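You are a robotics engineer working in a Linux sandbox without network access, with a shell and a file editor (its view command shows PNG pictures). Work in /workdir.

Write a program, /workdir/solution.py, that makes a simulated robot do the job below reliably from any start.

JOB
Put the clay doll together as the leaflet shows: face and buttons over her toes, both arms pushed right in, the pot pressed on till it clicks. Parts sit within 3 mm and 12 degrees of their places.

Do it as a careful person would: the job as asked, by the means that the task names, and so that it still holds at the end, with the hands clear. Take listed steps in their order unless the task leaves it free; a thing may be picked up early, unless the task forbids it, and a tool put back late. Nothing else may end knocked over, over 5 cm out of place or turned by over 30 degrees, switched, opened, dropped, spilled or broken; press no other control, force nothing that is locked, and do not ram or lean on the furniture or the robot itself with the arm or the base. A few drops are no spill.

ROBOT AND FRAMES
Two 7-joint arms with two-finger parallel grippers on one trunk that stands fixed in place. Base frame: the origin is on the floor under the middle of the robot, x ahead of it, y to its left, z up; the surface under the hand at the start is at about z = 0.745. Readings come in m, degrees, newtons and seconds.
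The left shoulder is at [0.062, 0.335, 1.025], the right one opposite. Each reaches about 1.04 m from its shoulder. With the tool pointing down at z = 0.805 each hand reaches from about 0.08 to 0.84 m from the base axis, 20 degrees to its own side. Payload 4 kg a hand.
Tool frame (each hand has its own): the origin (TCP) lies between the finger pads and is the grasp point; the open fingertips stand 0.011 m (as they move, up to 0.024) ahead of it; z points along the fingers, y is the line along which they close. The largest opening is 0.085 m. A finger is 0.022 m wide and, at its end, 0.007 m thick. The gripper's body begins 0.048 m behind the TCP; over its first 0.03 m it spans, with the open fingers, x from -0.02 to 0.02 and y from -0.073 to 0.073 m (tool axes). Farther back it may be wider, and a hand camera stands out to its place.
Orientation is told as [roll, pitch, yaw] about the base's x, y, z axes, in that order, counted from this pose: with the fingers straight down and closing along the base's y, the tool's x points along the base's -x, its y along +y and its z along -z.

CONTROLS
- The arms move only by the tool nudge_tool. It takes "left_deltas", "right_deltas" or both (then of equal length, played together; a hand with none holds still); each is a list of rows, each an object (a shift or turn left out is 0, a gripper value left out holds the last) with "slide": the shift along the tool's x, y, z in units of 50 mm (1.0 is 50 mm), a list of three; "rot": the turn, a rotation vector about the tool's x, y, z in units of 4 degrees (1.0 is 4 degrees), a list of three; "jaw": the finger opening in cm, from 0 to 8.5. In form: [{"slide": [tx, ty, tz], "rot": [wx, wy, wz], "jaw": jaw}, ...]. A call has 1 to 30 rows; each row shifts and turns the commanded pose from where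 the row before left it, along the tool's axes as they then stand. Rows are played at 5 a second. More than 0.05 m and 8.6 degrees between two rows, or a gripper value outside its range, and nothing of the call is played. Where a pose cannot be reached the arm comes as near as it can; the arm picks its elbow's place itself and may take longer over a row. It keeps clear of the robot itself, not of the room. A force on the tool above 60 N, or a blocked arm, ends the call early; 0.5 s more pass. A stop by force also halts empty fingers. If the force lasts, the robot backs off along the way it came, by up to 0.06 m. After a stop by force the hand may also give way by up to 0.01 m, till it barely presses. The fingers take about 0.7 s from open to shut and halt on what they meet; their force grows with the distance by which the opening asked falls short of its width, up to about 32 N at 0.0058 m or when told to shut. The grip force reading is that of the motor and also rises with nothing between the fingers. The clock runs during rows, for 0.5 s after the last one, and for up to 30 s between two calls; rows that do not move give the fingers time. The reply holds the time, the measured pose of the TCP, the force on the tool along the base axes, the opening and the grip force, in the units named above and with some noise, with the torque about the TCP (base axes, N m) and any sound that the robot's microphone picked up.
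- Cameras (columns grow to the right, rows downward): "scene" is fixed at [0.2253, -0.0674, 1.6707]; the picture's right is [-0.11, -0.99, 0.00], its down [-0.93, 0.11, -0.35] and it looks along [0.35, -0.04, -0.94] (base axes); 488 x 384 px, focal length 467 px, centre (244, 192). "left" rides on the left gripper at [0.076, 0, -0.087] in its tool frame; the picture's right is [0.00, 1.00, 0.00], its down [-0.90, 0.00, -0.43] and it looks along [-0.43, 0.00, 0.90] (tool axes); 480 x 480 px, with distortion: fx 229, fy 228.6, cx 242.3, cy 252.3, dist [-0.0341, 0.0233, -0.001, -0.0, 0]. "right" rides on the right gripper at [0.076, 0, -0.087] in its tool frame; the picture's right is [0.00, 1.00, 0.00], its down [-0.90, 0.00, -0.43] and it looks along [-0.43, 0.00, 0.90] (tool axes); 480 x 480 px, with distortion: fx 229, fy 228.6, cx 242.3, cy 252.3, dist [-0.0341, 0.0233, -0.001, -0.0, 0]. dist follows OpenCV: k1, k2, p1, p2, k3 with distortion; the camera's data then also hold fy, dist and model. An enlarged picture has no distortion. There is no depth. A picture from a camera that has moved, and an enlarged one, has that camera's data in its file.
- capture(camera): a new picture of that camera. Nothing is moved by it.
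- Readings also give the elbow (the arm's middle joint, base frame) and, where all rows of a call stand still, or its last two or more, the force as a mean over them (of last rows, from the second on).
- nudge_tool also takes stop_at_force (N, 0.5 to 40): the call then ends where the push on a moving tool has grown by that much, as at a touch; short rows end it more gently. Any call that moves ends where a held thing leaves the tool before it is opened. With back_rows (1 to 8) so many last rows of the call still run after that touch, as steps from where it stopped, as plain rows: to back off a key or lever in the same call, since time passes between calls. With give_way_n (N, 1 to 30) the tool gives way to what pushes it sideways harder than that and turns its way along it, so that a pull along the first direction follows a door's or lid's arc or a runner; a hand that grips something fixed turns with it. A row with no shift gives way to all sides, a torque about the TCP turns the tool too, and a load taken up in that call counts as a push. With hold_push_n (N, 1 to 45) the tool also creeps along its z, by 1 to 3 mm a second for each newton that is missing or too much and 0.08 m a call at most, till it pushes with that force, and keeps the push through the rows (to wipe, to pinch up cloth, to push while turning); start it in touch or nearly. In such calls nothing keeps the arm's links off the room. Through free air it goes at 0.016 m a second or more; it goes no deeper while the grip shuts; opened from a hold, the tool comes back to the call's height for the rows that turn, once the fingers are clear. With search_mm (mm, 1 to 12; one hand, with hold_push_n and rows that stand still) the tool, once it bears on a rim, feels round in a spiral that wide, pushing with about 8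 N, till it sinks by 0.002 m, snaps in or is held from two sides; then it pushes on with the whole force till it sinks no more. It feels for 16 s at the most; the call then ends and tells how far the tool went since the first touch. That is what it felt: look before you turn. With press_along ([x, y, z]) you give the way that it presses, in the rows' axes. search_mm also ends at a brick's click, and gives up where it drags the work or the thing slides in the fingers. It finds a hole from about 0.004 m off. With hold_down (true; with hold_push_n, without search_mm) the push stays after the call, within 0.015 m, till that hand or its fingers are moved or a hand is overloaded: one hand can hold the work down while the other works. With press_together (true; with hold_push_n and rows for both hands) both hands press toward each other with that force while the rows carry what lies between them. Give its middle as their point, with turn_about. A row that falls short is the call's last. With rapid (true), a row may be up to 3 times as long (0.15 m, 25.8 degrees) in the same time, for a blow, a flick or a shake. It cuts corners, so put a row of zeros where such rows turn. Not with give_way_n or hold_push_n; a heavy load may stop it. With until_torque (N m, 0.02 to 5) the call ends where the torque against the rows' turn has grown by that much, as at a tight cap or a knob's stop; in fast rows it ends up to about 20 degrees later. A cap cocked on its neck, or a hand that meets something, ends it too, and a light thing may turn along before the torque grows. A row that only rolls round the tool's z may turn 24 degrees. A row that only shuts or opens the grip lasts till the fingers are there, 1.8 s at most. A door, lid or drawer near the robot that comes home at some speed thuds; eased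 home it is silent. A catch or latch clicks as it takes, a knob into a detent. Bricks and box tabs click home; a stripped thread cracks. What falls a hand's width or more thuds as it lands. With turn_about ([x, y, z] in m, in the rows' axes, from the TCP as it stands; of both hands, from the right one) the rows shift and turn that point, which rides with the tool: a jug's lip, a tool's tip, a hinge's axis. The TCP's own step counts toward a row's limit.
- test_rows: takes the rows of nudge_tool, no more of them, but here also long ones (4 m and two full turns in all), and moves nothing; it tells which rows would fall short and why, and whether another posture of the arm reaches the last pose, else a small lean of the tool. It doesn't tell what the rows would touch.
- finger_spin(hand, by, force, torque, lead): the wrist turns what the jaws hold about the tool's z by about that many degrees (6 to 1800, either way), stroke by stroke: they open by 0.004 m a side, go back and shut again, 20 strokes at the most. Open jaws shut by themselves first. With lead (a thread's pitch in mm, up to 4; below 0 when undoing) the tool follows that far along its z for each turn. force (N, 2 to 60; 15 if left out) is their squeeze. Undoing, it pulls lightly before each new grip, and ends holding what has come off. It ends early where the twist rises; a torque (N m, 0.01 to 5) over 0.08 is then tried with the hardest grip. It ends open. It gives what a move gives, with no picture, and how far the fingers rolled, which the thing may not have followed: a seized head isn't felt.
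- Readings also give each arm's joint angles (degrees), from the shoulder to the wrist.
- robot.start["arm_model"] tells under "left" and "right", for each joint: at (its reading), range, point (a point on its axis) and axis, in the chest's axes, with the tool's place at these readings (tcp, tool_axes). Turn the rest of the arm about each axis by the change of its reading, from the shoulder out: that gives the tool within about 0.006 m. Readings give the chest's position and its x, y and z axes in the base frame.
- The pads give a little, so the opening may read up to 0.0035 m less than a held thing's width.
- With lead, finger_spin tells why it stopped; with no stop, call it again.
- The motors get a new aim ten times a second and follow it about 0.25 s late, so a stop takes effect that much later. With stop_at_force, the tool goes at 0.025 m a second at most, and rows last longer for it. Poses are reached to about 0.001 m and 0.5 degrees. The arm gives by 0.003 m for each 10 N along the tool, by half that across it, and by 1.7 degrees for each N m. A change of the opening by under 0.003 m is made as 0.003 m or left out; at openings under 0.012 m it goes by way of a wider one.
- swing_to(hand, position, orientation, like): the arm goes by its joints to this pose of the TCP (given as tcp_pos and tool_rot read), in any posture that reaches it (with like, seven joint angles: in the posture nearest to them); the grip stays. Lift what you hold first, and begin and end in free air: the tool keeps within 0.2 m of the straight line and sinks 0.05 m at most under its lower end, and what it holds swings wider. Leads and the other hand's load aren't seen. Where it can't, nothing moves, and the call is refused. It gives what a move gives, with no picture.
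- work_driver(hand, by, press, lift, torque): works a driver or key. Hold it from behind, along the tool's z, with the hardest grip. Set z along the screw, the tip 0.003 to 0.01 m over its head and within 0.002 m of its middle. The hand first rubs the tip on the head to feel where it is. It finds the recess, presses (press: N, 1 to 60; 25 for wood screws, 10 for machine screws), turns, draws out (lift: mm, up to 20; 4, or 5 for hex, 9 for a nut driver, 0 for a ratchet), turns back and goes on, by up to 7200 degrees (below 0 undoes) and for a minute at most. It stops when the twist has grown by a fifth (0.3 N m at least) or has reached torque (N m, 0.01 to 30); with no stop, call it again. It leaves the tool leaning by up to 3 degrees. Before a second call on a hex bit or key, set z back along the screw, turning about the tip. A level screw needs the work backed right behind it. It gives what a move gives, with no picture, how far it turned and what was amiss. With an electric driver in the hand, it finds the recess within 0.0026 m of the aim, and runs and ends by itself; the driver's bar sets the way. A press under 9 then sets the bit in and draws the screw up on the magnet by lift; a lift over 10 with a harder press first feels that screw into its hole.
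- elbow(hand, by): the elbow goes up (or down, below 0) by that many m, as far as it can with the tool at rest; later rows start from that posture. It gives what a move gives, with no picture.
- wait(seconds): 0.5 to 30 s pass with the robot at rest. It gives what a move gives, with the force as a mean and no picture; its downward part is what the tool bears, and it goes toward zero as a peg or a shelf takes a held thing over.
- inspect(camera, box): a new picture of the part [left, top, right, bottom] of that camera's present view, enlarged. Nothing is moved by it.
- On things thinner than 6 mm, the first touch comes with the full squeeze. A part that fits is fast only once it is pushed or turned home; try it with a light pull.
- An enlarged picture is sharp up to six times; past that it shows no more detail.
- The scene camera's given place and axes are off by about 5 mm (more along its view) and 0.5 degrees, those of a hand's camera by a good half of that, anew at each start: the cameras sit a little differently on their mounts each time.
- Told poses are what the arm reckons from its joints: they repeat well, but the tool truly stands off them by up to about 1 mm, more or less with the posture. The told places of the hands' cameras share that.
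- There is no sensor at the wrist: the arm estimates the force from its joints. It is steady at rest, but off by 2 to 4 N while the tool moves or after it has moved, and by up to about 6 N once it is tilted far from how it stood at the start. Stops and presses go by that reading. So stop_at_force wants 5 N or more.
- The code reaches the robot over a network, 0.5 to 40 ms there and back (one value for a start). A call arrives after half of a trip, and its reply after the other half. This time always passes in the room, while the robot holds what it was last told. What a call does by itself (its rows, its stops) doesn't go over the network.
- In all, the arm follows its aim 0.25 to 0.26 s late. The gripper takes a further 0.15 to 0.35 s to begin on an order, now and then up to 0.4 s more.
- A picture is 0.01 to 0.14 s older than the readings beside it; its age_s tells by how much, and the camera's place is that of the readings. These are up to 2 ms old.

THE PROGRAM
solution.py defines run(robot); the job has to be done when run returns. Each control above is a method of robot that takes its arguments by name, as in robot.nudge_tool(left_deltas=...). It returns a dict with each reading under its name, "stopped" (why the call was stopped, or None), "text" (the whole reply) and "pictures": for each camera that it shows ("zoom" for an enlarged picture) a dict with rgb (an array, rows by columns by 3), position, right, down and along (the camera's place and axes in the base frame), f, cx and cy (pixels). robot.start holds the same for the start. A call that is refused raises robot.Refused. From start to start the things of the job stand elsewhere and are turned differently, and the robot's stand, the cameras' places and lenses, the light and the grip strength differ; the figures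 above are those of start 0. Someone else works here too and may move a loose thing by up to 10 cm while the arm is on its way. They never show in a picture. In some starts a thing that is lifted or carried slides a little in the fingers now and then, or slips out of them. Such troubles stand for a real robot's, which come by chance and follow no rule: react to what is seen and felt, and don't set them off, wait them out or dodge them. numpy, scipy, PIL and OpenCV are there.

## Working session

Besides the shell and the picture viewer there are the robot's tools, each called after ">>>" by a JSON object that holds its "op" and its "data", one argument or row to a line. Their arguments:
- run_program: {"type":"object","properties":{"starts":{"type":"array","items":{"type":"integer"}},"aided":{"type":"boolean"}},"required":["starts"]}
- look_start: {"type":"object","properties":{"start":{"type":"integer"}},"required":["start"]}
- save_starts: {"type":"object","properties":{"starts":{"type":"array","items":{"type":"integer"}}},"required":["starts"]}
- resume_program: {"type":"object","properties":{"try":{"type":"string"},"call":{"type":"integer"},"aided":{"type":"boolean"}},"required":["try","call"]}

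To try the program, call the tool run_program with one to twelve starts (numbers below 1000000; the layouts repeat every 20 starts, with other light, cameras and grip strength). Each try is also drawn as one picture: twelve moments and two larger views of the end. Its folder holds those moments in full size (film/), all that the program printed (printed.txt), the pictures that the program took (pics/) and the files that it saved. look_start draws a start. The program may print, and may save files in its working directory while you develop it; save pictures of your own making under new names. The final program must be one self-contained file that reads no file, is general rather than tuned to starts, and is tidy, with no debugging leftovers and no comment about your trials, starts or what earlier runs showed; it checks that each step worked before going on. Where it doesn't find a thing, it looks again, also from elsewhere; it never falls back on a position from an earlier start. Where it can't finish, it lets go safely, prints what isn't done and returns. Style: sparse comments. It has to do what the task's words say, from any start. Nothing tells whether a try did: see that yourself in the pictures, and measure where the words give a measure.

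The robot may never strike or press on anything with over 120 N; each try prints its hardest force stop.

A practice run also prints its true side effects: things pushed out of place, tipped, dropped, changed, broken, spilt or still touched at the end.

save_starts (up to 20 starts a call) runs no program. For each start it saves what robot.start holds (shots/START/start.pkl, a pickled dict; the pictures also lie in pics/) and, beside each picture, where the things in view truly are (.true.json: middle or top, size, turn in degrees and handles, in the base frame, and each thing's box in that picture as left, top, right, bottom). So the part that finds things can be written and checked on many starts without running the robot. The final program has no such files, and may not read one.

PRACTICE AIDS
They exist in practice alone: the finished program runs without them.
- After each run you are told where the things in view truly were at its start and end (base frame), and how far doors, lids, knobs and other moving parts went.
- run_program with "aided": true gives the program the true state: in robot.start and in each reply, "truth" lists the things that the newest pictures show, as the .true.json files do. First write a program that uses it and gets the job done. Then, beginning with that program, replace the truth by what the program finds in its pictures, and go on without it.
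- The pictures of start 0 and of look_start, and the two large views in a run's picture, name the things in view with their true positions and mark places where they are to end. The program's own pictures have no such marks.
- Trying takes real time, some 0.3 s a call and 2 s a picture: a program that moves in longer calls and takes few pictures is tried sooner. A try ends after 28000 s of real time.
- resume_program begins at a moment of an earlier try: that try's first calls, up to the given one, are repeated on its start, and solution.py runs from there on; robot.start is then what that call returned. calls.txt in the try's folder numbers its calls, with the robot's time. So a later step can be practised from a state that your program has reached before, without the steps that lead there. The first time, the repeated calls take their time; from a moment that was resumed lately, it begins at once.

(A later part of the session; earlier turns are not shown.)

```bash
cd /workdir && cat src/f_parts.py src/h_find.py
```

```text
# ---------------------------------------------------------------- the doll's parts

class Thing:
    """A shape and its pose in the base frame; the pose doesn't count while the thing is lost."""

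    def __init__(self, name, mesh, spacing=2.5 * MM, T=None):
        self.name, self.mesh, self.T = name, mesh, T
        self.cloud = mesh.cloud(spacing)
        self.turns, self.lost = 1, T is None

    @property
    def centre(self):
        return apply(self.T, self.mesh.centre)

    @property
    def points(self):
        return apply(self.T, self.cloud)


class Part(Thing):
    """A part with its place on the doll (mm), in how many turns about z it looks alike, and how it can be pinched."""

    def __init__(self, name, mesh, place, turns, pinches):
        super().__init__(name, mesh)
        self.place, self.turns, self.pinches = np.array(place) * MM, turns, pinches
        self.side = np.sign(place[1])
        self.snaps, self.fast = bool(self.side) or name == "pot", False
        self.flat = np.ptp(mesh.vertices[:, 2]) < 10 * MM
        self.outward = self.side * EY if self.side else EZ
        self.depth = PEG if self.side else ROD_TIP - self.place[2]
        if self.side:
            self.home = pose(np.array([50, -200 + 13 * self.side, 47.5]) * MM, turn(EX, -1.9 * self.side))
        else:
            self.home = pose(np.array([*SEATS[name], 8]) * MM)

    @cached_property
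    def grips(self):
        """Tool poses in the part's frame, with their openings and their costs."""
        grips = []
        for centre, axis, width, cost, spots in self.pinches:
            hand = gripper(width * MM + 1.5 * MM)
            down = unit(np.cross(axis, np.cross(axis, EZ + 0.001 * EX)))
            for sign, angle, (across, deep, risk) in product((1, -1), range(0, 360, 8 if self.side else 12), spots):
                z = turn(axis, angle) @ down
                R = np.stack([np.cross(sign * axis, z), sign * axis, z], 1)
                G = pose(np.array(centre) * MM - R @ [across * MM, 0, fingertip(width * MM) - deep * MM], R)
                if not self.side or hand.room(apply(inv(G), self.cloud)) > -0.2 * MM:
                    grips.append((G, width * MM, cost + risk))
        return tuple(np.array(column, float) for column in zip(*grips))

    def distrust(self, grip):
        """Makes the grips dearer that are like one that has failed."""
        grips, _, risks = self.grips
        risks += 1.5 * (np.einsum("nij,ij->n", grips[:, :3, :3], grip[:3, :3]) > 2.9)

    def face_up(self, up=EZ):
        """A ring is alike on both faces, so the upper one counts as its top."""
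        if self.flat and self.T[:3, 2] @ up < 0:
            self.T = self.T @ pose(2 * self.mesh.centre, turn(EX, 180))


def make_parts():
    """The parts in the leaflet's order. A pinch: middle, axis, width, cost, and spots on the pad with their costs."""
    edge = [(7.3, 3.7, 0.6), (-7.3, 3.7, 0.6), (0, 4, 0.6)]
    inner = [(5.5, 5.5, 0.3), (-5.5, 5.5, 0.3), (0, 10, 0)]

    def round_about(height, width, spots, cost=0, step=15):
        return [((0, 0, height), turn(EZ, a) @ EX, width, cost, spots) for a in range(0, 180, step)]

    def ring(name, height, place, radius, colour, trim):
        pinches = round_about(height - 2.5, 2 * radius, edge) + round_about(height - 1.3, 2 * radius, edge, 1, 30)
        return Part(name, make_ring(radius, height, colour, trim), (0, 0, place), 4, pinches)

    def arm(name, side, limb, bangle):
        line = smooth(limb, 14)
        pinches = [((0, 6 * side, 0), turn(EY, a) @ EX, 13.7, abs(a) / 30, edge + inner) for a in (0, -20, 20)]
        for k, angle in product((3, 7, 10), range(0, 180, 30)):
            ahead = line[k + 1] - line[k - 1]
            pinches.append((line[k], turn(ahead, angle) @ unit(np.cross(ahead, EY)), 10, k / 2, edge + inner))
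        return Part(name, make_arm(side, limb, bangle), SOCKET * [1, side, 1] + 72 * EZ, 1, pinches)

    bodice = [((0, 0, 19), EX, 25, 0, inner), ((0, 0, 21), EY, 33.5, 0.7, inner), ((0, 0, 16), EZ, 32, 1, inner)]
    slanted = [((0, 0, 17), turn(EZ, a) @ turn(EX, b) @ EY, 38, 0.8, inner[2:])
               for a in range(-40, 41, 20) for b in (-40, -20, 20, 40)]
    askew = [((0, 0, 11), turn(EZ, a) @ turn(EY, b) @ EX, 29, b / 15, edge)
             for a in range(0, 360, 30) for b in (15, 30)]
    pot = round_about(11, 29.7, edge + inner) + askew
    bun = [((22, 0, 14), turn(EX, a) @ EY, 14.7, 2, edge) for a in range(0, 180, 30)]
    through = [((0, 0, 17), EZ, 34, 1, inner[2:]), ((4.9, 0, 15.5), EX, 48, 2, inner)]
    head = round_about(17, 38, inner)[3:10] + slanted + bun + through
    raised = [(0.1, 6.8, 0.1), (-0.5, 17.25, 16.4), (-1, 17, 35.4), (0, 9.55, 56.65)]
    lowered = [(-2.1, -7.2, -1.2), (-0.3, -14.2, -12.7), (-6.5, -14.8, -21.9), (-15.9, -11.05, -27.75)]
    return [Part("skirt", make_skirt(), (0, 0, 14), 4, round_about(9, 57, inner, 0, 30)),
            ring("belt", 8, 64, 14.55, "gold", beads(16, 14, 4, 1.5, "green")),
            Part("bodice", make_bodice(), (0, 0, 72), 1, bodice),
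            ring("necklace", 7, 104, 11.05, "white", beads(16, 10.1, 3.5, 2.1, "white")),
            Part("head", make_head(), (0, 0, 111), 1, head),
            ring("pad", 7, 145, 12.55, "red", beads(12, 12, 3.5, 1.2, "gold")),
            Part("pot", make_pot(), (0, 0, 152.3), 24, pot),
            arm("raised arm", 1, raised, (166, 175)),
            arm("lowered arm", -1, lowered, (158, 169))]

# ---------------------------------------------------------------- finding things

def from_above(rays):
    return 6 * (1 + rays[..., 2])


class Lookout(Cell):
    """Finds the board, the leaflet and the parts."""

    def calibrate(self, arm):
        """Finds how the camera sits on its mount, from the fingers at three openings."""
        views, finger = [], make_finger()
        arm.trim = np.eye(4)
        for opening in (0.016, 0.045, 0.085):
            arm.open(opening)
            end = pose((0, arm.opening / 2, fingertip(arm.opening)))
            pads = [Thing("pad", finger, T=arm.tool @ pose(R=turn(EZ, a)) @ end) for a in (0, 180)]
            views.append(arm.look(np.vstack([pad.points for pad in pads]), 10 * MM).of(pads))
            views[-1].screens = []
        told, results = [view.T for view in views], []
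        for guess in product([0], (-6 * MM, 0, 6 * MM), (-7 * MM, 0, 7 * MM)):
            for view, T in zip(views, told):
                view.T = T @ pose(guess)
            fit(views, [Play(views, (2.5, 2.5, 4), 0)], (8, 4, 2, 1, 0.5, 0.3))
            score = np.mean([agreement([view], pad) for view in views for pad in view.groups[0]])
            results.append((score, inv(told[0]) @ views[0].T))
        if max(score for score, _ in results) < 0.55:
            raise Trouble(f"the {arm.name} camera doesn't make out its fingers")
        arm.trim = best_of(results)
        for view, T in zip(views, told):
            view.T = T @ arm.trim
            view.of(*zip(view.groups[0]))
        return views

    def overview(self):
        scene = self.call("capture", camera="scene")["pictures"]["scene"]
        views = [arm.look() for arm in self.arms]
        views.append(View(scene, camera_pose(scene), white_balance(scene, 1), self.screens()))
        if not self.board.lost:
            self.check_board(views)
        return views

    def find_board(self, views):
        grid = table_grid(3 * MM) + (TABLE + BOARD[2]) * EZ
        felt = np.max([lookup(view.likeness[0], view.project(grid)) for view in views], 0) > 0.3
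        felt = cv2.morphologyEx(felt.astype(np.uint8), cv2.MORPH_OPEN, np.ones((5, 5)))
        count, labels, stats, _ = cv2.connectedComponentsWithStats(felt)
        if count < 2:
            return False
        patch = grid[labels == 1 + stats[1:, cv2.CC_STAT_AREA].argmax()]
        middle, sides, angle = cv2.minAreaRect((patch[:, :2] / MM).astype(np.float32))
        if np.abs(np.sort(sides) * MM - 2 * BOARD[:2]).max() > 0.04:
            return False

        def suits(T):
            if not self.board.lost:
                return T[:3, 0] @ self.board.T[:3, 0]
            return sum(colour_scores(part.mesh, view, view.likeness, T[None, :3, :3],
                                     apply(T @ part.home, part.mesh.centre)[None])[0]
                       for part in self.parts for view in views)

        angle += 90 * (sides[0] > sides[1])
        place = (*np.multiply(middle, MM), TABLE + BOARD[2])
        self.board.T = max((pose(place, turn(EZ, angle + a)) for a in (0, 180)), key=suits)
        self.board.lost = False
        fit([view.of([self.board]) for view in views[:2]], [Play([self.board], (10, 10, 1), (0, 0, 3))], (12, 6, 3))
        return True

    def check_board(self, views):
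        """Finds the board anew if it has been moved. What is at its seat on it has gone along."""
        seated = [part for part in self.parts if gap(part.T, self.home(part))[0] < PEG]
        before, score = self.board.T, agreement([view.of([self.board]) for view in views[:2]], self.board)
        if self.find_board(views) and agreement(views[:2], self.board) > score + 0.25:
            for part in seated:
                part.T = self.home(part)
        else:
            self.board.T = before

    def find_leaflet(self, views):
        """It stands somewhere behind the board; its outline is tried at each place there."""
        results = []
        for angle in range(-24, 25, 3):
            self.leaflet.T = pose((self.board.T[0, 3] + 0.2, self.board.T[1, 3], TABLE), turn(EZ, angle))
            shifts = np.array(list(product(np.arange(-0.09, 0.1, 0.003), np.arange(-0.15, 0.15, 0.004), [0])))
            score = np.zeros(len(shifts))
            for view in views:
                points, normals = view.reduced(2).of([self.leaflet]).outline(self.leaflet, 60)
                if len(points):
                    small = view.reduced(2)
                    edges = small.edginess(small.project(points + shifts[:, None]), normals)
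                    score += (edges / (edges + 0.1)).sum(1)
            results.append((score.max(), shifted(self.leaflet.T, shifts[score.argmax()])))
        self.leaflet.T, self.leaflet.lost = best_of(results), False

    def survey(self):
        for arm in self.arms:
            arm.move(pose((arm.aim[0, 3], arm.rest[1, 3], 1.1), arm.aim[:3, :3]))
        for arm in self.arms:
            arm.swing(arm.rest)
        fingers = {arm: self.calibrate(arm) for arm in self.arms}
        for offset in ((0, 0, 0), (0, 0, 0.1), (0.1, 0.1, 0.1), (0.1, -0.1, 0.1)):
            for arm in self.arms:
                arm.move(shifted(arm.rest, offset), pause=2)
            views = self.overview()
            if self.find_board(views):
                break
        else:
            raise Trouble("the board is nowhere to be seen")
        self.find_leaflet(views)
        for arm in self.arms:
            arm.rest_beyond(0.27 + arm.side * self.board.T[1, 3])
        self.plinth.T, self.plinth.lost = self.board.T, False
        for part in self.parts:
            part.T, part.lost = self.home(part), False
        self.inspect_kit(fingers)
        if self.plinth.lost:
            self.find_doll()
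        for part in self.parts:
            if part.lost:
                with suppress(Trouble):
                    self.find(part)

    def inspect_kit(self, fingers):
        """Looks at each half of the board from two sides: for what is at its seat, and to trim the cameras."""
        seen = {arm: [] for arm in self.arms}
        for arm in self.arms:
            mine = [part for part in self.parts if (part.T[1, 3] - self.board.T[1, 3]) * arm.side > 0]
            middles = np.array([thing.centre for thing in (self.plinth, self.plinth, *mine)])
            for dislike in (from_above, lambda rays: 8 * (1 - rays @ unit([0.6, -0.6 * arm.side, -0.7]))):
                self.take_view(arm, middles, dislike, distance=0.27)
                seen[arm].append(arm.look().of([self.board]))
                seen[arm] += [arm.look(thing.points, 12 * MM).of([thing]) for thing in (self.plinth, *mine)]
            self.park(arm)
        views, kit = sum(seen.values(), []), [self.plinth, *self.parts]
        own = {thing: [view for view in views if view.groups == [[thing]]] for thing in kit}
        for thing in kit:
            thing.lost = colouring(own[thing], thing) < 0.25
        views = [view for view in views if not view.groups[0][0].lost]
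        told = {arm: fingers[arm][0].T @ inv(arm.trim) for arm in self.arms}
        plays = [Play([thing], (1, 1, 0), (0, 0, 2)) for thing in kit[:-2] if not thing.lost]
        plays.append(Play([self.board, *kit], (3, 3, 2), (0, 0, 1), self.board.T))
        plays += [Play(seen[arm] + fingers[arm], 2, 0.3) for arm in self.arms]
        plays += [Play(half, 0.5, 0.05) for arm in self.arms for half in np.array_split(seen[arm], 2)]
        fit(views + sum(fingers.values(), []), plays, (4, 2, 1, 0.5, 0.3))
        for thing in kit:
            thing.lost = not present(own[thing], thing)
        for arm in self.arms:
            arm.trim = inv(told[arm]) @ fingers[arm][0].T

    def examine(self, part, place):
        """Looks closely at a place from two sides, and sets the part's pose if it is there."""
        arm = self.free_hand(place)
        around = place + (part.mesh.radius + 8 * MM) * directions(20)
        self.park(self.other(arm))
        self.take_view(arm, around, from_above, distance=0.22)
        first = arm.look(around)
        sight = unit(place - first.T[:3, 3])
        self.take_view(arm, around, lambda rays: 40 * (rays @ sight - 0.75) ** 2 + self.in_the_way(place, rays),
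                       distance=0.22)
        views = [first, arm.look(around)]
        recognise(part, views, place)
        height = self.obstacles().heights(part.points, place).min()
        like_wood = part.side and agreement(views, part) < 0.5
        part.lost = like_wood or not (present(views, part) and -8 * MM < height < 0.06)
        part.T = shifted(part.T, np.clip(-height, 0, 2 * MM) * EZ)
        part.face_up()

    def in_the_way(self, place, rays):
        """A cost for lines of sight to a place that pass through known things."""
        points = self.obstacles().points[::10] - place
        points = unit(points[np.linalg.norm(points, axis=1) > 0.03])
        return 10 * np.maximum(0, 0.3 - cKDTree(points).query(-rays)[0])

    def find(self, part):
        """Looks for a part all over the table, from one side after another; for an arm in its stand, too."""
        part.lost = True
        for x, y in ((0, 0), (0.05, 0.12), (0.05, -0.12), (-0.2, 0.15), (-0.2, -0.15)):
            self.park(*self.arms)
            if y:
                self.take_view(self.arms[y < 0], self.board.T[None, :3, 3] + (x, y, 0), from_above, distance=0.33)
            places = sightings(part, self.overview(), self.board)
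            if part.side and not y:
                places.insert(0, apply(self.home(part), part.mesh.centre))
            for place in places:
                with suppress(Trouble):
                    self.examine(part, place)
                    if not part.lost and np.linalg.norm((part.centre - place)[:2]) > 20 * MM:
                        self.examine(part, part.centre)
                if not part.lost:
                    return
        raise Trouble(f"the {part.name} is nowhere to be seen")

    def doll_plays(self):
        return [Play(self.doll, (3, 3, 2), (0.02, 0.02, 3), self.plinth.T),
                *(Play([part], (0.2, 0.2, 0.2), (0.1, 0.1, 2)) for part in self.doll[1:])]

    def move_doll(self, T):
        """Sets the plinth's pose, and takes along what is on it."""
        change = T @ inv(self.plinth.T)
        for thing in self.doll:
            thing.T = change @ thing.T

    def whole_doll(self, arm, margin=6 * MM):
        return arm.look(np.vstack([thing.points for thing in self.doll]), margin).of(self.doll)

    def doll_shift(self, view):
        """How far from her known place a view shows the doll; None if it doesn't show her."""
        told, middle, results = view.T, self.plinth.centre, []
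        for reach, depth in ((4, 0), (12, 0), (12, -7), (12, 7)):
            view.T = shifted(told, depth * MM * unit(middle - told[:3, 3]))
            fit([view], [Play([view], reach / 2.5, 0)], (reach, reach / 2.5, 2))
            fit([view], [Play([view], 1.5, 0.7, pose(middle))], (2, 1, 1, 0.5))
            results.append((agreement([view], *self.doll) - reach / 300, apply(told @ inv(view.T), middle) - middle))
        return best_of(results + [(0.39, None)])

    def check_doll(self, arm):
        expected, view = self.plinth.T, self.whole_doll(arm)
        fit([view], self.doll_plays()[:1], (8, 3, 1))
        fit([view], [self.doll_plays()[0], Play([view], 0, 0.3, pose(self.plinth.centre))], (1.5, 1, 0.5))
        self.plinth.lost = not present([view], self.plinth)
        if self.plinth.lost:
            self.move_doll(expected)
            raise Trouble("the doll isn't where it was")
        return view

    def find_doll(self):
        """Finds the standing doll by its colours, then which way it is turned by its outline."""
        def likeliest(views, reach, step):
            steps = np.arange(-reach, reach + MM, step)
            shifts = np.array(list(product(steps, steps, [0])))
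            score = sum(colour_scores(thing.mesh, view, view.likeness, np.tile(thing.T[:3, :3], (len(shifts), 1, 1)),
                                      thing.centre + shifts) for thing in self.doll[:2] for view in views)
            return shifted(self.plinth.T, shifts[score.argmax()])

        self.park(*self.arms)
        self.move_doll(likeliest(self.overview(), 0.15, 6 * MM))
        self.plinth.lost = False
        arm = self.free_hand(self.plinth.centre)
        self.take_view(arm, self.plinth.points[::50], lambda rays: 10 * (rays[..., 2] + 0.7) ** 2 - rays[..., 0],
                       distance=0.26)
        self.move_doll(likeliest([self.whole_doll(arm, 20 * MM)], 24 * MM, 2 * MM))
        view = self.whole_doll(arm)
        fit([view], self.doll_plays()[:1], (4, 2, 1))
        T, feet, results = self.plinth.T, Thing("toes", Mesh(*toes())), []
        for angle in range(-180, 180, 6):
            self.move_doll(T @ pose(R=turn(EZ, angle)))
            fit([view], self.doll_plays()[:1], (1.5, 0.7))
            feet.T = self.plinth.T
            marks = [feet, *(part for part in self.doll[1:] if part.turns == 1)]
            score = sum(agreement([view], mark) + colouring([view], mark) for mark in marks)
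            results.append((score - abs(angle) / 360, feet.T))
        self.move_doll(best_of(results))
        self.check_doll(arm)

    def misfit(self, part):
        """How far a part stands out of its seat, how far beside its line, and by what angle it is turned from it."""
        T = inv(self.seat(part)) @ part.T
        out = T[:3, 3] @ part.outward
        angle = min(gap(T, pose(R=turn(EZ, 360 * k / part.turns)))[1] for k in range(part.turns))
        return out, np.linalg.norm(T[:3, 3] - out * part.outward), angle

    def engaged(self, part):
        out, aside, _ = self.misfit(part)
        return not part.lost and -3 * MM < out < part.depth + 2 * MM and aside < 5 * MM

    def is_home(self, part):
        out, _, angle = self.misfit(part)
        if part.side:
            return self.engaged(part) and out < 1.2 * MM and angle < 10
        return self.engaged(part) and out < 2.5 * MM and angle < 10 and (part.fast or not part.snaps)

    def buttons_show(self, view):
        row = Thing("buttons", Mesh(*buttons()), T=self.bodice.T)
        return len(view.outline(row)[0]) < 20 or agreement([view], row) + colouring([view], row) > 0.22

    def check_seat(self, arm, part):
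        """Looks whether a part is home. It then counts as on the doll; so does an arm that sticks in its socket."""
        self.doll = [thing for thing in self.doll if thing is not part]
        front, outward = self.plinth.T[:3, 0], self.plinth.T[:3, :3] @ part.outward
        part.T, part.lost = self.seat(part), True
        self.take_view(arm, part.points[::20], lambda rays: 10 * (rays @ outward + 0.15) ** 2 - 3 * rays @ front
                       + sum(6 * (rays @ sight > 0.85) for sight in self.failed_sights))
        self.failed_sights.append(unit(part.centre - arm.camera[:3, 3]))
        self.check_doll(arm)
        self.failed_sights.clear()
        part.T = self.seat(part)
        view = arm.look(np.vstack([part.points, part.points + part.depth * outward]), 12 * MM)
        fit([view.of(self.doll + [part])], [Play([view], 1, 0)], (1.5, 0.7, 0.3))
        leeway = ((1, 3, 2), (8, 2, 3)) if part.side else ((0.2, 0.2, 3), 2 if part.snaps else (0.05, 0.05, 2))
        for out in (0, part.depth - 6 * MM):
            part.T = shifted(self.seat(part), out * outward)
            if follow([view.of([part])], part, *leeway):
                part.lost = False
                if part is self.bodice and not self.buttons_show(view):
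                    part.T = part.T @ pose(R=turn(EZ, 180))
                home = self.is_home(part)
                if home or part.side and self.engaged(part):
                    self.doll.append(part)
                return home
        return False
```

```bash
cd /workdir && cat t1.py dbg.py lib0.py fo.py; grep -n "def skirt" -A22 src/d_shapes.py
```

```text
exec(open('fo.py').read())
d='runs/042_start123'
j=load('043_start123/state_80.pkl');a,h=j.arms;p=j.parts[0];P=j.plinth
def ypr(T): return Rotation.from_matrix(T[:3,:3]).as_euler('xyz',degrees=True)
def V(c,a,w):
    q=pic(d,c);return View(q,camera_pose(q)@a.trim,a.gains,j.known()+[(gripper(w),camera_pose(q)@inv(a.mount))]).of(j.doll)

# ---- development only
import resource,time,pickle,traceback,sys
np.set_printoptions(precision=2,suppress=True,linewidth=200)
D=dict(cell=None,n=0,calls=0,verbose=0,pics=1,truth={})
def log(*a): print(f"[{D['calls']} {D['cell'].readings['time']:.0f}s]",*a,flush=True)
def ypr(T): return Rotation.from_matrix(T[:3,:3]).as_euler('xyz',degrees=True)
def draw(v):
    im=(255*(v.rgb[...,::-1]/255.)**.75).astype(np.uint8).copy()
    for g in v.groups:
      for t in g:
        for p,o in zip(v.project(v.outline(t)[0]),v.support(t)): cv2.circle(im,tuple(np.rint(p*8).astype(int)),6,(0,255,0) if o else (255,255,0),-1,cv2.LINE_AA,3)
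    return im
def shot(views,tag):
    if not D['pics']: return
    ims=[cv2.resize(draw(v),(480,480)) for v in views];cols=min(len(ims),6);ims+=[ims[0]*0]*(-len(ims)%cols)
    cv2.imwrite(f"d{D['calls']:04d}_{D['n']:03d}_{tag.replace(' ','_')}.jpg",np.vstack([np.hstack(ims[k:k+cols]) for k in range(0,len(ims),cols)]));D['n']+=1
def tru(t):
    for n,x in D['truth'].items():
        if n.endswith(t.name): return f"TRUE d{(t.centre-x['centre'])*1000} yaw {x['yaw']+90} tilt {x['tilt']}"
    return ''
def desc(t): return f"{t.name} {t.T[:3,3]*1000} {ypr(t.T)} {tru(t)}"
def wrap(owner,name,after=None,before=None):
    f=owner[name] if isinstance(owner,dict) else getattr(owner,name)
    def g(*a,**k):
        if before: before(*a,**k)
        try: r=f(*a,**k)
        except Trouble as e:
            if not hasattr(e,'told'): e.told=1;log('TROUBLE in',name,':',e);D['args']=[x for x in a if isinstance(x,np.ndarray)];save_state(D['cell'],'')
            raise
        if after: after(r,*a,**k)
        return r
    if isinstance(owner,dict): owner[name]=g
    else: setattr(owner,name,g)
wrap(Cell,'__init__',lambda r,s,*a:D.update(cell=s))
def _call(r,s,c,**k):
    D['calls']+=1
    for t in r.get('truth') or []: D['truth'][t['name']]=t
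    ex={k:v for k,v in r.items() if k=='heard' or 'reach' in k or k=='stopped' and v}
    if ex: log('  !',c,ex)
wrap(Cell,'call',_call)
def _play(r,a,poses,jaw=None):
    if D['verbose'] or np.abs(a.force).max()>9 and sys._getframe(3).f_code.co_name not in('step','close_in') or sys._getframe(3).f_code.co_name=='draw_out' and np.abs(a.force).max()>4.5: log('   ',a.name[0],sys._getframe(2).f_code.co_name,len(poses),a.tool[:3,3]*1000,'off',(a.tool[:3,3]-a.aim[:3,3])*1000,f'{gap(a.tool,a.aim)[1]:.1f}','F',a.force,'w',a.opening)
wrap(Arm,'play',_play)
def _travel(r,s,a,goal):
    q=a.chain.postures(goal[None]);z=goal[:3,2]
    if D['verbose']>=0: log('  travel',a.name,goal[:3,3]*1000,f'az {np.degrees(np.arctan2(z[1],z[0])):.0f} tilt {np.degrees(np.arccos(-z[2])):.0f} cam {goal[2,0]:.1f}',np.degrees(a.joints).round(),np.degrees(q[0][0]-a.joints).round(),q[1])
wrap(Cell,'travel',_travel)
wrap(Cell,'take_view')
def _present(r,views,t):
    log('present' if r else 'ABSENT',f'{agreement(views,t):.2f} {colouring(views,t):.2f}',desc(t));shot(views,t.name)
wrap(globals(),'present',_present)
wrap(globals(),'sightings',lambda r,t,views,l:(log('sightings',t.name,np.array(r)*1000),shot(views,'over')))
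wrap(Lookout,'calibrate',lambda r,s,a:(log('trim',a.name,a.trim[:3,3]*1000,ypr(a.trim),np.array([agreement([v],g[0]) for v in r for g in v.groups])),shot(r,'fingers')))
wrap(Lookout,'inspect_kit',lambda r,s,f:[log('trim',a.name,a.trim[:3,3]*1000,ypr(a.trim)) for a in s.arms]+[])
wrap(Lookout,'find_leaflet',lambda r,s,views:(log(desc(s.board),desc(s.leaflet)),shot([v.of([s.leaflet],[s.board]) for v in views],'leaflet')))
def _rel(r,f,now,*k):
    if not now: return
    s=f.job;p=f.part;R=inv(s.seat(p))@p.T;views=f.own_views+f.side_views+now
    log('  REL',R[:3,3]*1000,ypr(R),'doll',ypr(s.plinth.T)[2].round(1),tru(s.plinth));shot(views,'rel')
wrap(Fitting,'fit_views',_rel)
def _step(r,f,way,offset=0,steering=0):
    a=f.arm;m=(a.tool-f.station(f.out))[:3,3]*1000;x=''
    if f.part.side and D['truth']:
        b,p=D['truth']['doll bodice'],D['truth'][f.part.name];x=f"bod {(b['centre']-f.job.parts[2].centre)*1000} t{b['tilt']} rel {np.subtract(p['centre'],b['centre'])*1000} H {f.helper.force} tilt {p['tilt']} yaw {p['yaw']-b['yaw']:.0f} w {a.opening*1000:.1f} by {(b['centre']-f.job.parts[2].centre)[1]*1000:.0f}"
    log(f'   out {f.out*1000:.1f} push {f.push:.1f} miss',m.round(1),f'{gap(a.tool,f.station(0))[1]:.1f} F',a.force,x)
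wrap(Fitting,'step',_step)
def _close(r,q,way,wiggle=0):
    j=q.job;x='';T=D['truth']
    if T:
        b=T['doll bodice'];x=f"t{b['tilt']} y{b['yaw']+90:.0f} "+' '.join(f"{np.subtract(T[n]['centre'],b['centre'])*1000} t{T[n]['tilt']} y{T[n]['yaw']-b['yaw']:.0f}" for n in('raised arm','lowered arm') if np.linalg.norm(np.subtract(T[n]['centre'],b['centre']))<.07)
    log(f"   gain {q.gain*1000:.1f} push {q.push:.1f}{'~' if wiggle else ''}",*((q.tips-q.start)*1000).round(1),*[f'{a.opening*1000:.1f}' for a in j.arms],x)
wrap(Squeeze,'close_in',_close)
def _grasp(s,a,p,g,w,play):
    z=(p.T@g)[:3,2];log('GRASP',p.name,a.name,f'az {np.degrees(np.arctan2(z[1],z[0])):.0f} tilt {np.degrees(np.arccos(-z[2])):.0f}','axis',g[:3,1],'centre in tool',apply(inv(g),p.mesh.centre)*1000)
wrap(Handler,'grasp',lambda r,s,a,*k:log('  shut',a.opening,a.force),_grasp)
import glob,os
def save_state(j,tag):
    st=dict(start=j.robot.start,readings={k:v for k,v in j.readings.items() if k!='pictures'},things={t.name:(t.T,t.lost) for t in (j.board,j.leaflet,j.plinth,*j.parts)},
      doll=[t.name for t in j.doll],arms=[(a.aim,a.trim,a.gains,a.load and a.load.name,a.grip) for a in j.arms],calls=D['calls'],truth=D['truth'],args=D.get('args'))
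    pickle.dump(st,open(f"state_{D['calls']}.pkl",'wb'));tag and log('=== SAVED',tag)
class Proxy:
    def __init__(s,r,start): s.r,s.start=r,start
    def __getattr__(s,k): return getattr(s.r,k)
def restore(st,robot):
    j=Job0(Proxy(robot,st['start']));j.readings.update(st['readings']);by={t.name:t for t in (j.board,j.leaflet,j.plinth,*j.parts)}
    for n,(T,l) in st['things'].items(): by[n].T,by[n].lost=T,l
    j.doll=[by[n] for n in st['doll']]
    for a,(a.aim,a.trim,a.gains,l,a.grip) in zip(j.arms,st['arms']): a.load=by.get(l);a.free_force=a.force;a.rest_beyond(0.27+a.side*j.board.T[1,3])
    D.update(calls=st['calls'],truth=st['truth']);j.survey=lambda:None
    return j
wrap(Job,'survey',lambda r,j:save_state(j,'survey'))
wrap(Job,'put_on',lambda r,j,p:D.get('saved')==D['calls'] or (save_state(j,p.name),D.update(saved=D['calls'])))
Job0=Job
def Job(robot):
    s=robot.start
    if s['time']<1: return Job0(robot)
    for f in sorted(glob.glob('/workdir/runs/*/state_*.pkl'),key=os.path.getmtime)[::-1]:
        st=pickle.load(open(f,'rb'));r=st['readings']
        if abs(r['time']-s['time'])<3 and all(np.abs(np.subtract(r[h+'_joint angles'],s[h+'_joint angles'])).max()<0.5 for h in HANDS):
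            print('restored',f);return restore(st,robot)
    raise SystemExit('no state')
wrap(Lookout,'check_seat',lambda r,s,a,p:log('SEAT',p.name,r,np.array(s.misfit(p))*[1000,1000,1]))
wrap(Handler,'take_off',lambda r,*a:log('TAKEN OFF',r));wrap(Lookout,'doll_shift',lambda r,s,v:(log('  shift',r if r is None else r*1000),r is None and shot([v],'shift')))
for n in('put_down','hand_over','find','find_doll'): wrap(Job0,n,None,lambda *a,n=n:log('>>>',n.upper()))
wrap(Job0,'put_on');wrap(Fitting,'carry_out')
wrap(Fitting,'brace',lambda r,f:log('  braced',f.helper.opening,f.helper.force,f.arm.force))
run0=run
def run(robot):
    t=time.time();out=sys.stdout;sys.stdout=open('log.txt','w')
    try: run0(robot)
    except Exception: traceback.print_exc(file=sys.stdout);raise
    finally:
        sys.stdout.close();sys.stdout=out
        print(' | '.join(l.strip()[:70].replace('Trying again: ','') for l in open('log.txt') if l[0] not in '[ ')[-500:],f'{time.time()-t:.0f}s cpu {time.process_time():.0f}s {resource.getrusage(0).ru_maxrss//1024}MB')
import re,pickle,glob,json,sys,time
for f in sorted(glob.glob('/workdir/src/*.py')): exec(compile(open(f).read(),f,'exec'))
from mont import mont
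np.set_printoptions(precision=2,suppress=True,linewidth=200)
def draw(v,scale=1):
    im=cv2.resize((255*(v.rgb[...,::-1]/255.)**.75).astype(np.uint8),None,fx=scale,fy=scale,interpolation=cv2.INTER_CUBIC)
    for g in v.groups:
      for t in g:
        P=v.outline(t)[0];ok=v.support(t)
        for p,o in zip(v.project(P),ok): cv2.circle(im,tuple(np.rint(((p+.5)*scale-.5)*8).astype(int)),7,(0,255,0) if o else (255,255,0),-1,cv2.LINE_AA,3)
    return im
def truth(s): return {t['name']:t for k in('scene','left','right') for t in json.load(open(f'/workdir/shots/{s%20}/pics/000_{k}.true.json'))['things']}
class FakeRobot:
    class Refused(Exception): pass
def load(f):
    st=pickle.load(open(glob.glob('/workdir/runs/'+f)[0],'rb'));r=FakeRobot();r.start=st['start']
    j=Job(r);j.readings.update(st['readings']);by={t.name:t for t in (j.board,j.leaflet,j.plinth,*j.parts)}
    for n,(T,l) in st['things'].items(): by[n].T,by[n].lost=T,l
    j.doll=[by[n] for n in st['doll']]
    for a,(a.aim,a.trim,a.gains,l,a.grip) in zip(j.arms,st['arms']): a.load=by.get(l);a.free_force=a.force;a.rest_beyond(0.27+a.side*j.board.T[1,3])
    j.args=st.get('args')
    return j
def azt(T): z=T[:3,2];return f'az {np.degrees(np.arctan2(z[1],z[0])):.0f} tilt {np.degrees(np.arccos(-z[2])):.0f} cam {T[2,0]:.1f}'
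exec(open('lib0.py').read())
def num(s): return np.array(s.split(),float)
def pic(d,n):
    I=[int(l.split()[0]) for l in open(d+'/calls.txt') if 'inspect' in l];Z=sorted(int(f.split('/')[-1].split('_')[0]) for f in glob.glob(d+'/pics/*_zoom.json'));assert len(I)==len(Z),(len(I),len(Z));n=Z[I.index(n)]
    p=json.load(open(f'{d}/pics/{n:03d}_zoom.json'));p['rgb']=cv2.imread(f'{d}/pics/{n:03d}_zoom.png')[...,::-1];return p
def cases(name,before):
  for d in sorted(glob.glob('runs/029_start*')+glob.glob('runs/03*_start*')):
    L=open(d+'/log.txt').read();m=re.search(r"\[(\d+) \d+s\] === SAVED "+before,L)
    if not m: continue
    L=L[m.end():];g=re.search('GRASP '+name+r' (\w+)',L);w=re.search(r'shut ([\d.]+)',L)
    if not g or 'REL' not in L: continue
    P=re.findall(r"\[(\d+) \d+s\] \w+ ([\d.]+) [\d.]+ "+name+r" \[(.*?)\] \[(.*?)\] TRUE d\[(.*?)\] yaw (\S+) tilt (\d+)",L[:L.index('REL')])
    if len(P)!=5: continue
    T=lambda x:pose(num(x[2])*MM,Rotation.from_euler('xyz',num(x[3]),degrees=True).as_matrix())
    j=load(d[5:]+f'/state_{m[1]}.pkl');a=j.arms[g[1]=='right'];h=j.other(a);p=next(q for q in j.parts if q.name==name)
    c0,c1=int(P[2][0]),int(P[3][0]);p0,p1,p2=pic(d,c0),pic(d,c1-1),pic(d,c1)
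    tool=camera_pose(p1)@inv(a.mount);p.T=camera_pose(p1)@inv(camera_pose(p0))@T(P[2])
    scr=j.known()+[(gripper(float(w[1])),tool)]
    views=[View(q,camera_pose(q)@x.trim,x.gains,scr).of(j.doll) for q,x in ((p1,a),(p2,h))]
    fit(views,[Play(views[1:],1.5,0),*j.doll_plays()],(4,2,1,.5))
    yield d,p,[v.of([p]) for v in views],P[3],float(w[1])
```

```bash
cd /workdir && sed -n 1,110p src/d_shapes.py; cat exp.py; ls runs | tail -30; ./lg 043_start123 78 140 | cut -c1-220 | head -70
```

```text
# Sizes are in mm. A part's origin is the middle of its underside (an arm's: the root of its peg); she faces -x.
HOLE = 3.3
BOARD = np.array([125, 270, 10]) * MM
FAR = 25 * MM
SOCKET = np.array([0, 16.5, 21.75])
SEATS = {"skirt": (50, 125), "bodice": (50, 205), "necklace": (-55, 125), "belt": (-55, 205),
         "head": (-55, -120), "pad": (-55, -205), "pot": (50, -120)}
ROD_SHOULDER, ROD_TIP, PEG = 153 * MM, 160 * MM, 10 * MM


def toes():
    return [(ball((-33.7, y, 15.6), (4.8, 4.6, 4.3), 16), "skin") for y in (-7, 7)]


def make_plinth():
    disc = lathe([(0, 0), (38, 0), (40, 1.5), (40, 11.1), (38.1, 14), (0, 14)], 48)
    rod = lathe([(-3, 14), (-3, 152.2), (-2.15, 153), (2.15, 153), (2.15, 159), (1.1, 160), (0, 160)], 16)
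    return Mesh((disc, "green"), (rod, "wood"), *toes())


def make_skirt():
    wall = smooth([(28.2, 0), (28.1, 10), (26.7, 20), (23.7, 30), (19.5, 40), (13.6, 50)], 13)
    grid = lathe([(-HOLE, 50), (-HOLE, 0), *wall, (-HOLE, 50)], 72)
    pleats = np.cos(12 * np.arctan2(grid[2, :, 1], grid[2, :, 0])) * smooth([0.8, 0.3, 0], 13)[:, None]
    grid[2:-1, :, :2] *= 1 + (pleats / wall[:, :1])[..., None]
    return Mesh((grid, ["dark"] + ["blue"] * 14))


def make_ring(radius, height, colour, trim):
    wall = [(radius - 1.5, 0), (radius, 1.5), (radius, height - 1.5), (radius - 1.5, height)]
    return Mesh((lathe([(-HOLE, height), (-HOLE, 0), *wall, (-HOLE, height)]), ["dark"] + [colour] * 5), *trim)


def buttons():
    return [(ball((-x, 0, 6 + 6 * k), 1.6), "gold") for k, x in enumerate((11.6, 12.05, 12, 11.65))]


def make_bodice():
    wall = [*smooth([(13.75, 0), (15.55, 9), (16.6, 18), (16.85, 24.9)], 8), (13.05, 32)]
    grid = lathe([(-HOLE, 32), (-HOLE, 0), *wall, (-HOLE, 32)])
    grid[2:-1, :, 0] *= 0.77
    socket = lathe([(-2.83, SOCKET[1]), (0, SOCKET[1] + 1)], 4)
    sockets = [(socket @ turn(EX, a).T + SOCKET[2] * EZ, "dark") for a in (-90, 90)]
    return Mesh((grid, ["dark"] + ["crimson"] * 10), *sockets, *buttons())


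def make_head():
    flat = np.arccos(17 / 19.25)
    a = np.linspace(np.pi - flat, flat, 15)
    girth = 19.05 * np.sin(a) - 0.6 * (a < 0.9)
    skull = lathe([(-HOLE, 34), (-HOLE, 0), *zip(girth, 17 + 19.25 * np.cos(a)), (-HOLE, 34)])
    ring = lathe([(1, 0)], 48)[0]
    hairline = np.interp(np.degrees(np.arccos(-ring[:, 0])), [0, 30, 60, 82.5, 105, 180], [42, 57, 79, 116, 119, 135])
    a = np.radians(np.linspace(hairline, 30.3, 12))[..., None]
    hair = 19.8 * np.sin(a) * ring + (16.7 + 19.1 * np.cos(a)) * EZ
    pearls = [(ball([19.1, 0, 14] + 8.2 * turn(EX, 22.5 * k) @ EY, 1.4, 8), "white") for k in range(16)]
    return Mesh((skull, ["dark"] + ["skin"] * 16), (hair, "black"), (ball((21.5, 0, 14), 7.35, 20), "black"), *pearls)


def make_pot():
    belly = smooth([(7.9, 0), (13.4, 5), (14.85, 11), (13.15, 17), (8.85, 21.35)], 11)
    profile = [(0, 8), (2.4, 8), (2.4, 0), *belly, (10.65, 25), (8.35, 25), (0, 25)]
    return Mesh((lathe(profile), ["dark"] * 2 + ["ochre"] * 13 + ["skin"]))


def make_arm(side, knots, bangle):
    line, fine = smooth(knots, 14), smooth(knots, 201)
    along = turn(EX, -90 * side).T
    sleeve = lathe([(0, 0), (5.1, 0), (6.5, 2.5), (6.9, 6), (6.05, 9), (3.5, 12), (0, 12.8)], 24) @ along
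    peg = lathe([(0, -10), (-1.6, -10), (-2.5, -9), (-2.5, 0)], 4) @ along
    return Mesh((sleeve, "crimson"), (peg, "wood"), (tube(line, np.linspace(4.3, 3.65, 14)), "skin"),
                (tube(fine[list(bangle)], [4.4, 4.4]), "gold"), (ball(line[-1], 4.4, 16), "skin"))


def make_board():
    rings = [(125, 270, -10), (125, 270, 0), (119, 264, 0), (0, 0, 0)]
    slab = np.array([[(x, y, z), (-x, y, z), (-x, -y, z), (x, -y, z)] for x, y, z in rings], float)
    seat = lathe([(8, 0), (8, 8), (2, 8), (2, 17), (0, 17)], 20)
    seats = [(seat + (*spot, 0), "wood") for spot in SEATS.values()]
    return Mesh((slab, ["wood", "wood", "purple"]), (block((41, -213, 0), (59, -187, 56.6)), "wood"), *seats)


def make_leaflet():
    """Origin: the middle of its foot."""
    return Mesh((block((0, -210, 0), (3, 210, 297)) @ turn(EY, 28).T + 2 * EZ, "white"))


def make_finger():
    """Origin: the middle of the pad's end; y points out of the grip."""
    a = np.radians(np.linspace(0, 90, 5))
    side = np.vstack([[10.9, 0, -37.3], np.stack([6.2 + 4.7 * np.cos(a), 0 * a, 4.7 * (np.sin(a) - 1)], 1)])
    rim = np.vstack([side * [-1, 1, 1], side[::-1]])
    middle = 0 * rim + rim.mean(0)
    return Mesh((np.array([middle, rim, rim + 6.6 * EY, middle + 6.6 * EY]), "black"))


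def fingertip(opening):
    """How far the fingers' ends stand ahead of the TCP."""
    return np.sqrt(0.0575 ** 2 - (opening / 2 - 0.0056) ** 2) - 0.0331


class Gripper:
    """The hand at one opening, as prisms with rounded corners in the tool's frame; it is alike on both sides."""

    def __init__(self, opening):
        w, t = opening / MM / 2, fingertip(opening) / MM
        pad = [((-11, w, t - 37.3), (11, w + 6.6, t), 1, 0)]
        finger = [((-8, w + 6.6, t - 45), (8, w + 13.5, t - 5), 1, 0), ((-15, w - 1, -48), (15, w + 35, t - 38), 1, 0),
                  ((-20, w / 2 + 3.5, -48), (20, w + 14, t - 42), 1, 0)]

def _asm(j):
    j.insist(j.survey,tries=3);j.insist(j.put_on,j.parts[0],tries=1)
Job0.assemble=_asm;Job0.stand_clear=lambda j:None
038_start74
038_start75
038_start77
038_start78
039_start36
040_start36
040_start80
040_start81
040_start82
040_start83
040_start89
040_start92
040_start96
041_start104
041_start105
041_start106
041_start107
041_start108
041_start110
041_start111
041_start113
042_start114
042_start115
042_start117
042_start118
042_start119
042_start122
042_start123
042_start136
043_start123
[79 122s] travel right [533.04 -101.46 866.04] az 0 tilt 15 cam -0.3 [0. 42. -48. 99. 55. 50. 107.] [6. -4. 11. 0. -9. -6. 6.] [0.]
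[80 122s] present 0.98 0.78 pot [584.46 -99.12 756.06] [-0.12 -0.1 129.67] d[0.45 -0.15 1.56] yaw -44.0 tilt 0
[80 122s] === SAVED survey
[81 136s] travel right [450. -270. 1040.] az 75 tilt 20 cam 0.3 [-46. 15. -49. 99. -8. 65. 76.] [13. -3. 18. 0. -6. 1. 6.] [0.]
[81 136s] GRASP skirt left az -90 tilt 48 axis [1. 0. 0.] centre in tool [-6.39 0. 3.44]
[84 145s] travel left [628.68 173.22 806.99] az -90 tilt 48 cam -0.7 [-3. 59. 8. 79. -61. 69. -45.] [-17. 3. -32. -1. 27. -15. -15.] [0.]
[85 145s] present 0.84 0.71 skirt [627.54 139.67 763.2] [0.17 -0.15 0.42] d[-0.53 -0.41 0.2] yaw 0.0 tilt 0
[87 147s] present 0.79 0.49 skirt [627.66 136.49 763.75] [0.23 -0.18 0.97] d[-0.42 -3.61 0.75] yaw 0.0 tilt 0
[92 154s] shut 0.0559 [0.2 0.7 0.3]
[95 158s] present 0.82 0.80 skirt [627.34 137.89 788.51] [-0.5 0.19 -0.02] d[-0.58 -1.9 0.51] yaw 0.0 tilt 0
[97 165s] travel right [472.6 -12.87 976.98] az 15 tilt 45 cam -0.7 [16. 24. -48. 121. 91. 44. 67.] [16. -5. 22. 0. -4. -10. 1.] [0.03]
[98 165s] present 0.87 0.88 plinth [578.52 14. 754.35] [-0. -0. -0.08] d[0.52 -1. -0.65] yaw 0.0 tilt 0
[100 166s] ! nudge_tool {'stopped': 'stopped in row 5 (left hand): the held thing left the tool; the commanded pose is now the measured one'}
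[100 166s] TROUBLE in play : the skirt slipped out of the fingers
Not done: skirt, belt, bodice, necklace, head, pad, pot, raised arm, lowered arm (the skirt slipped out of the fingers).
```

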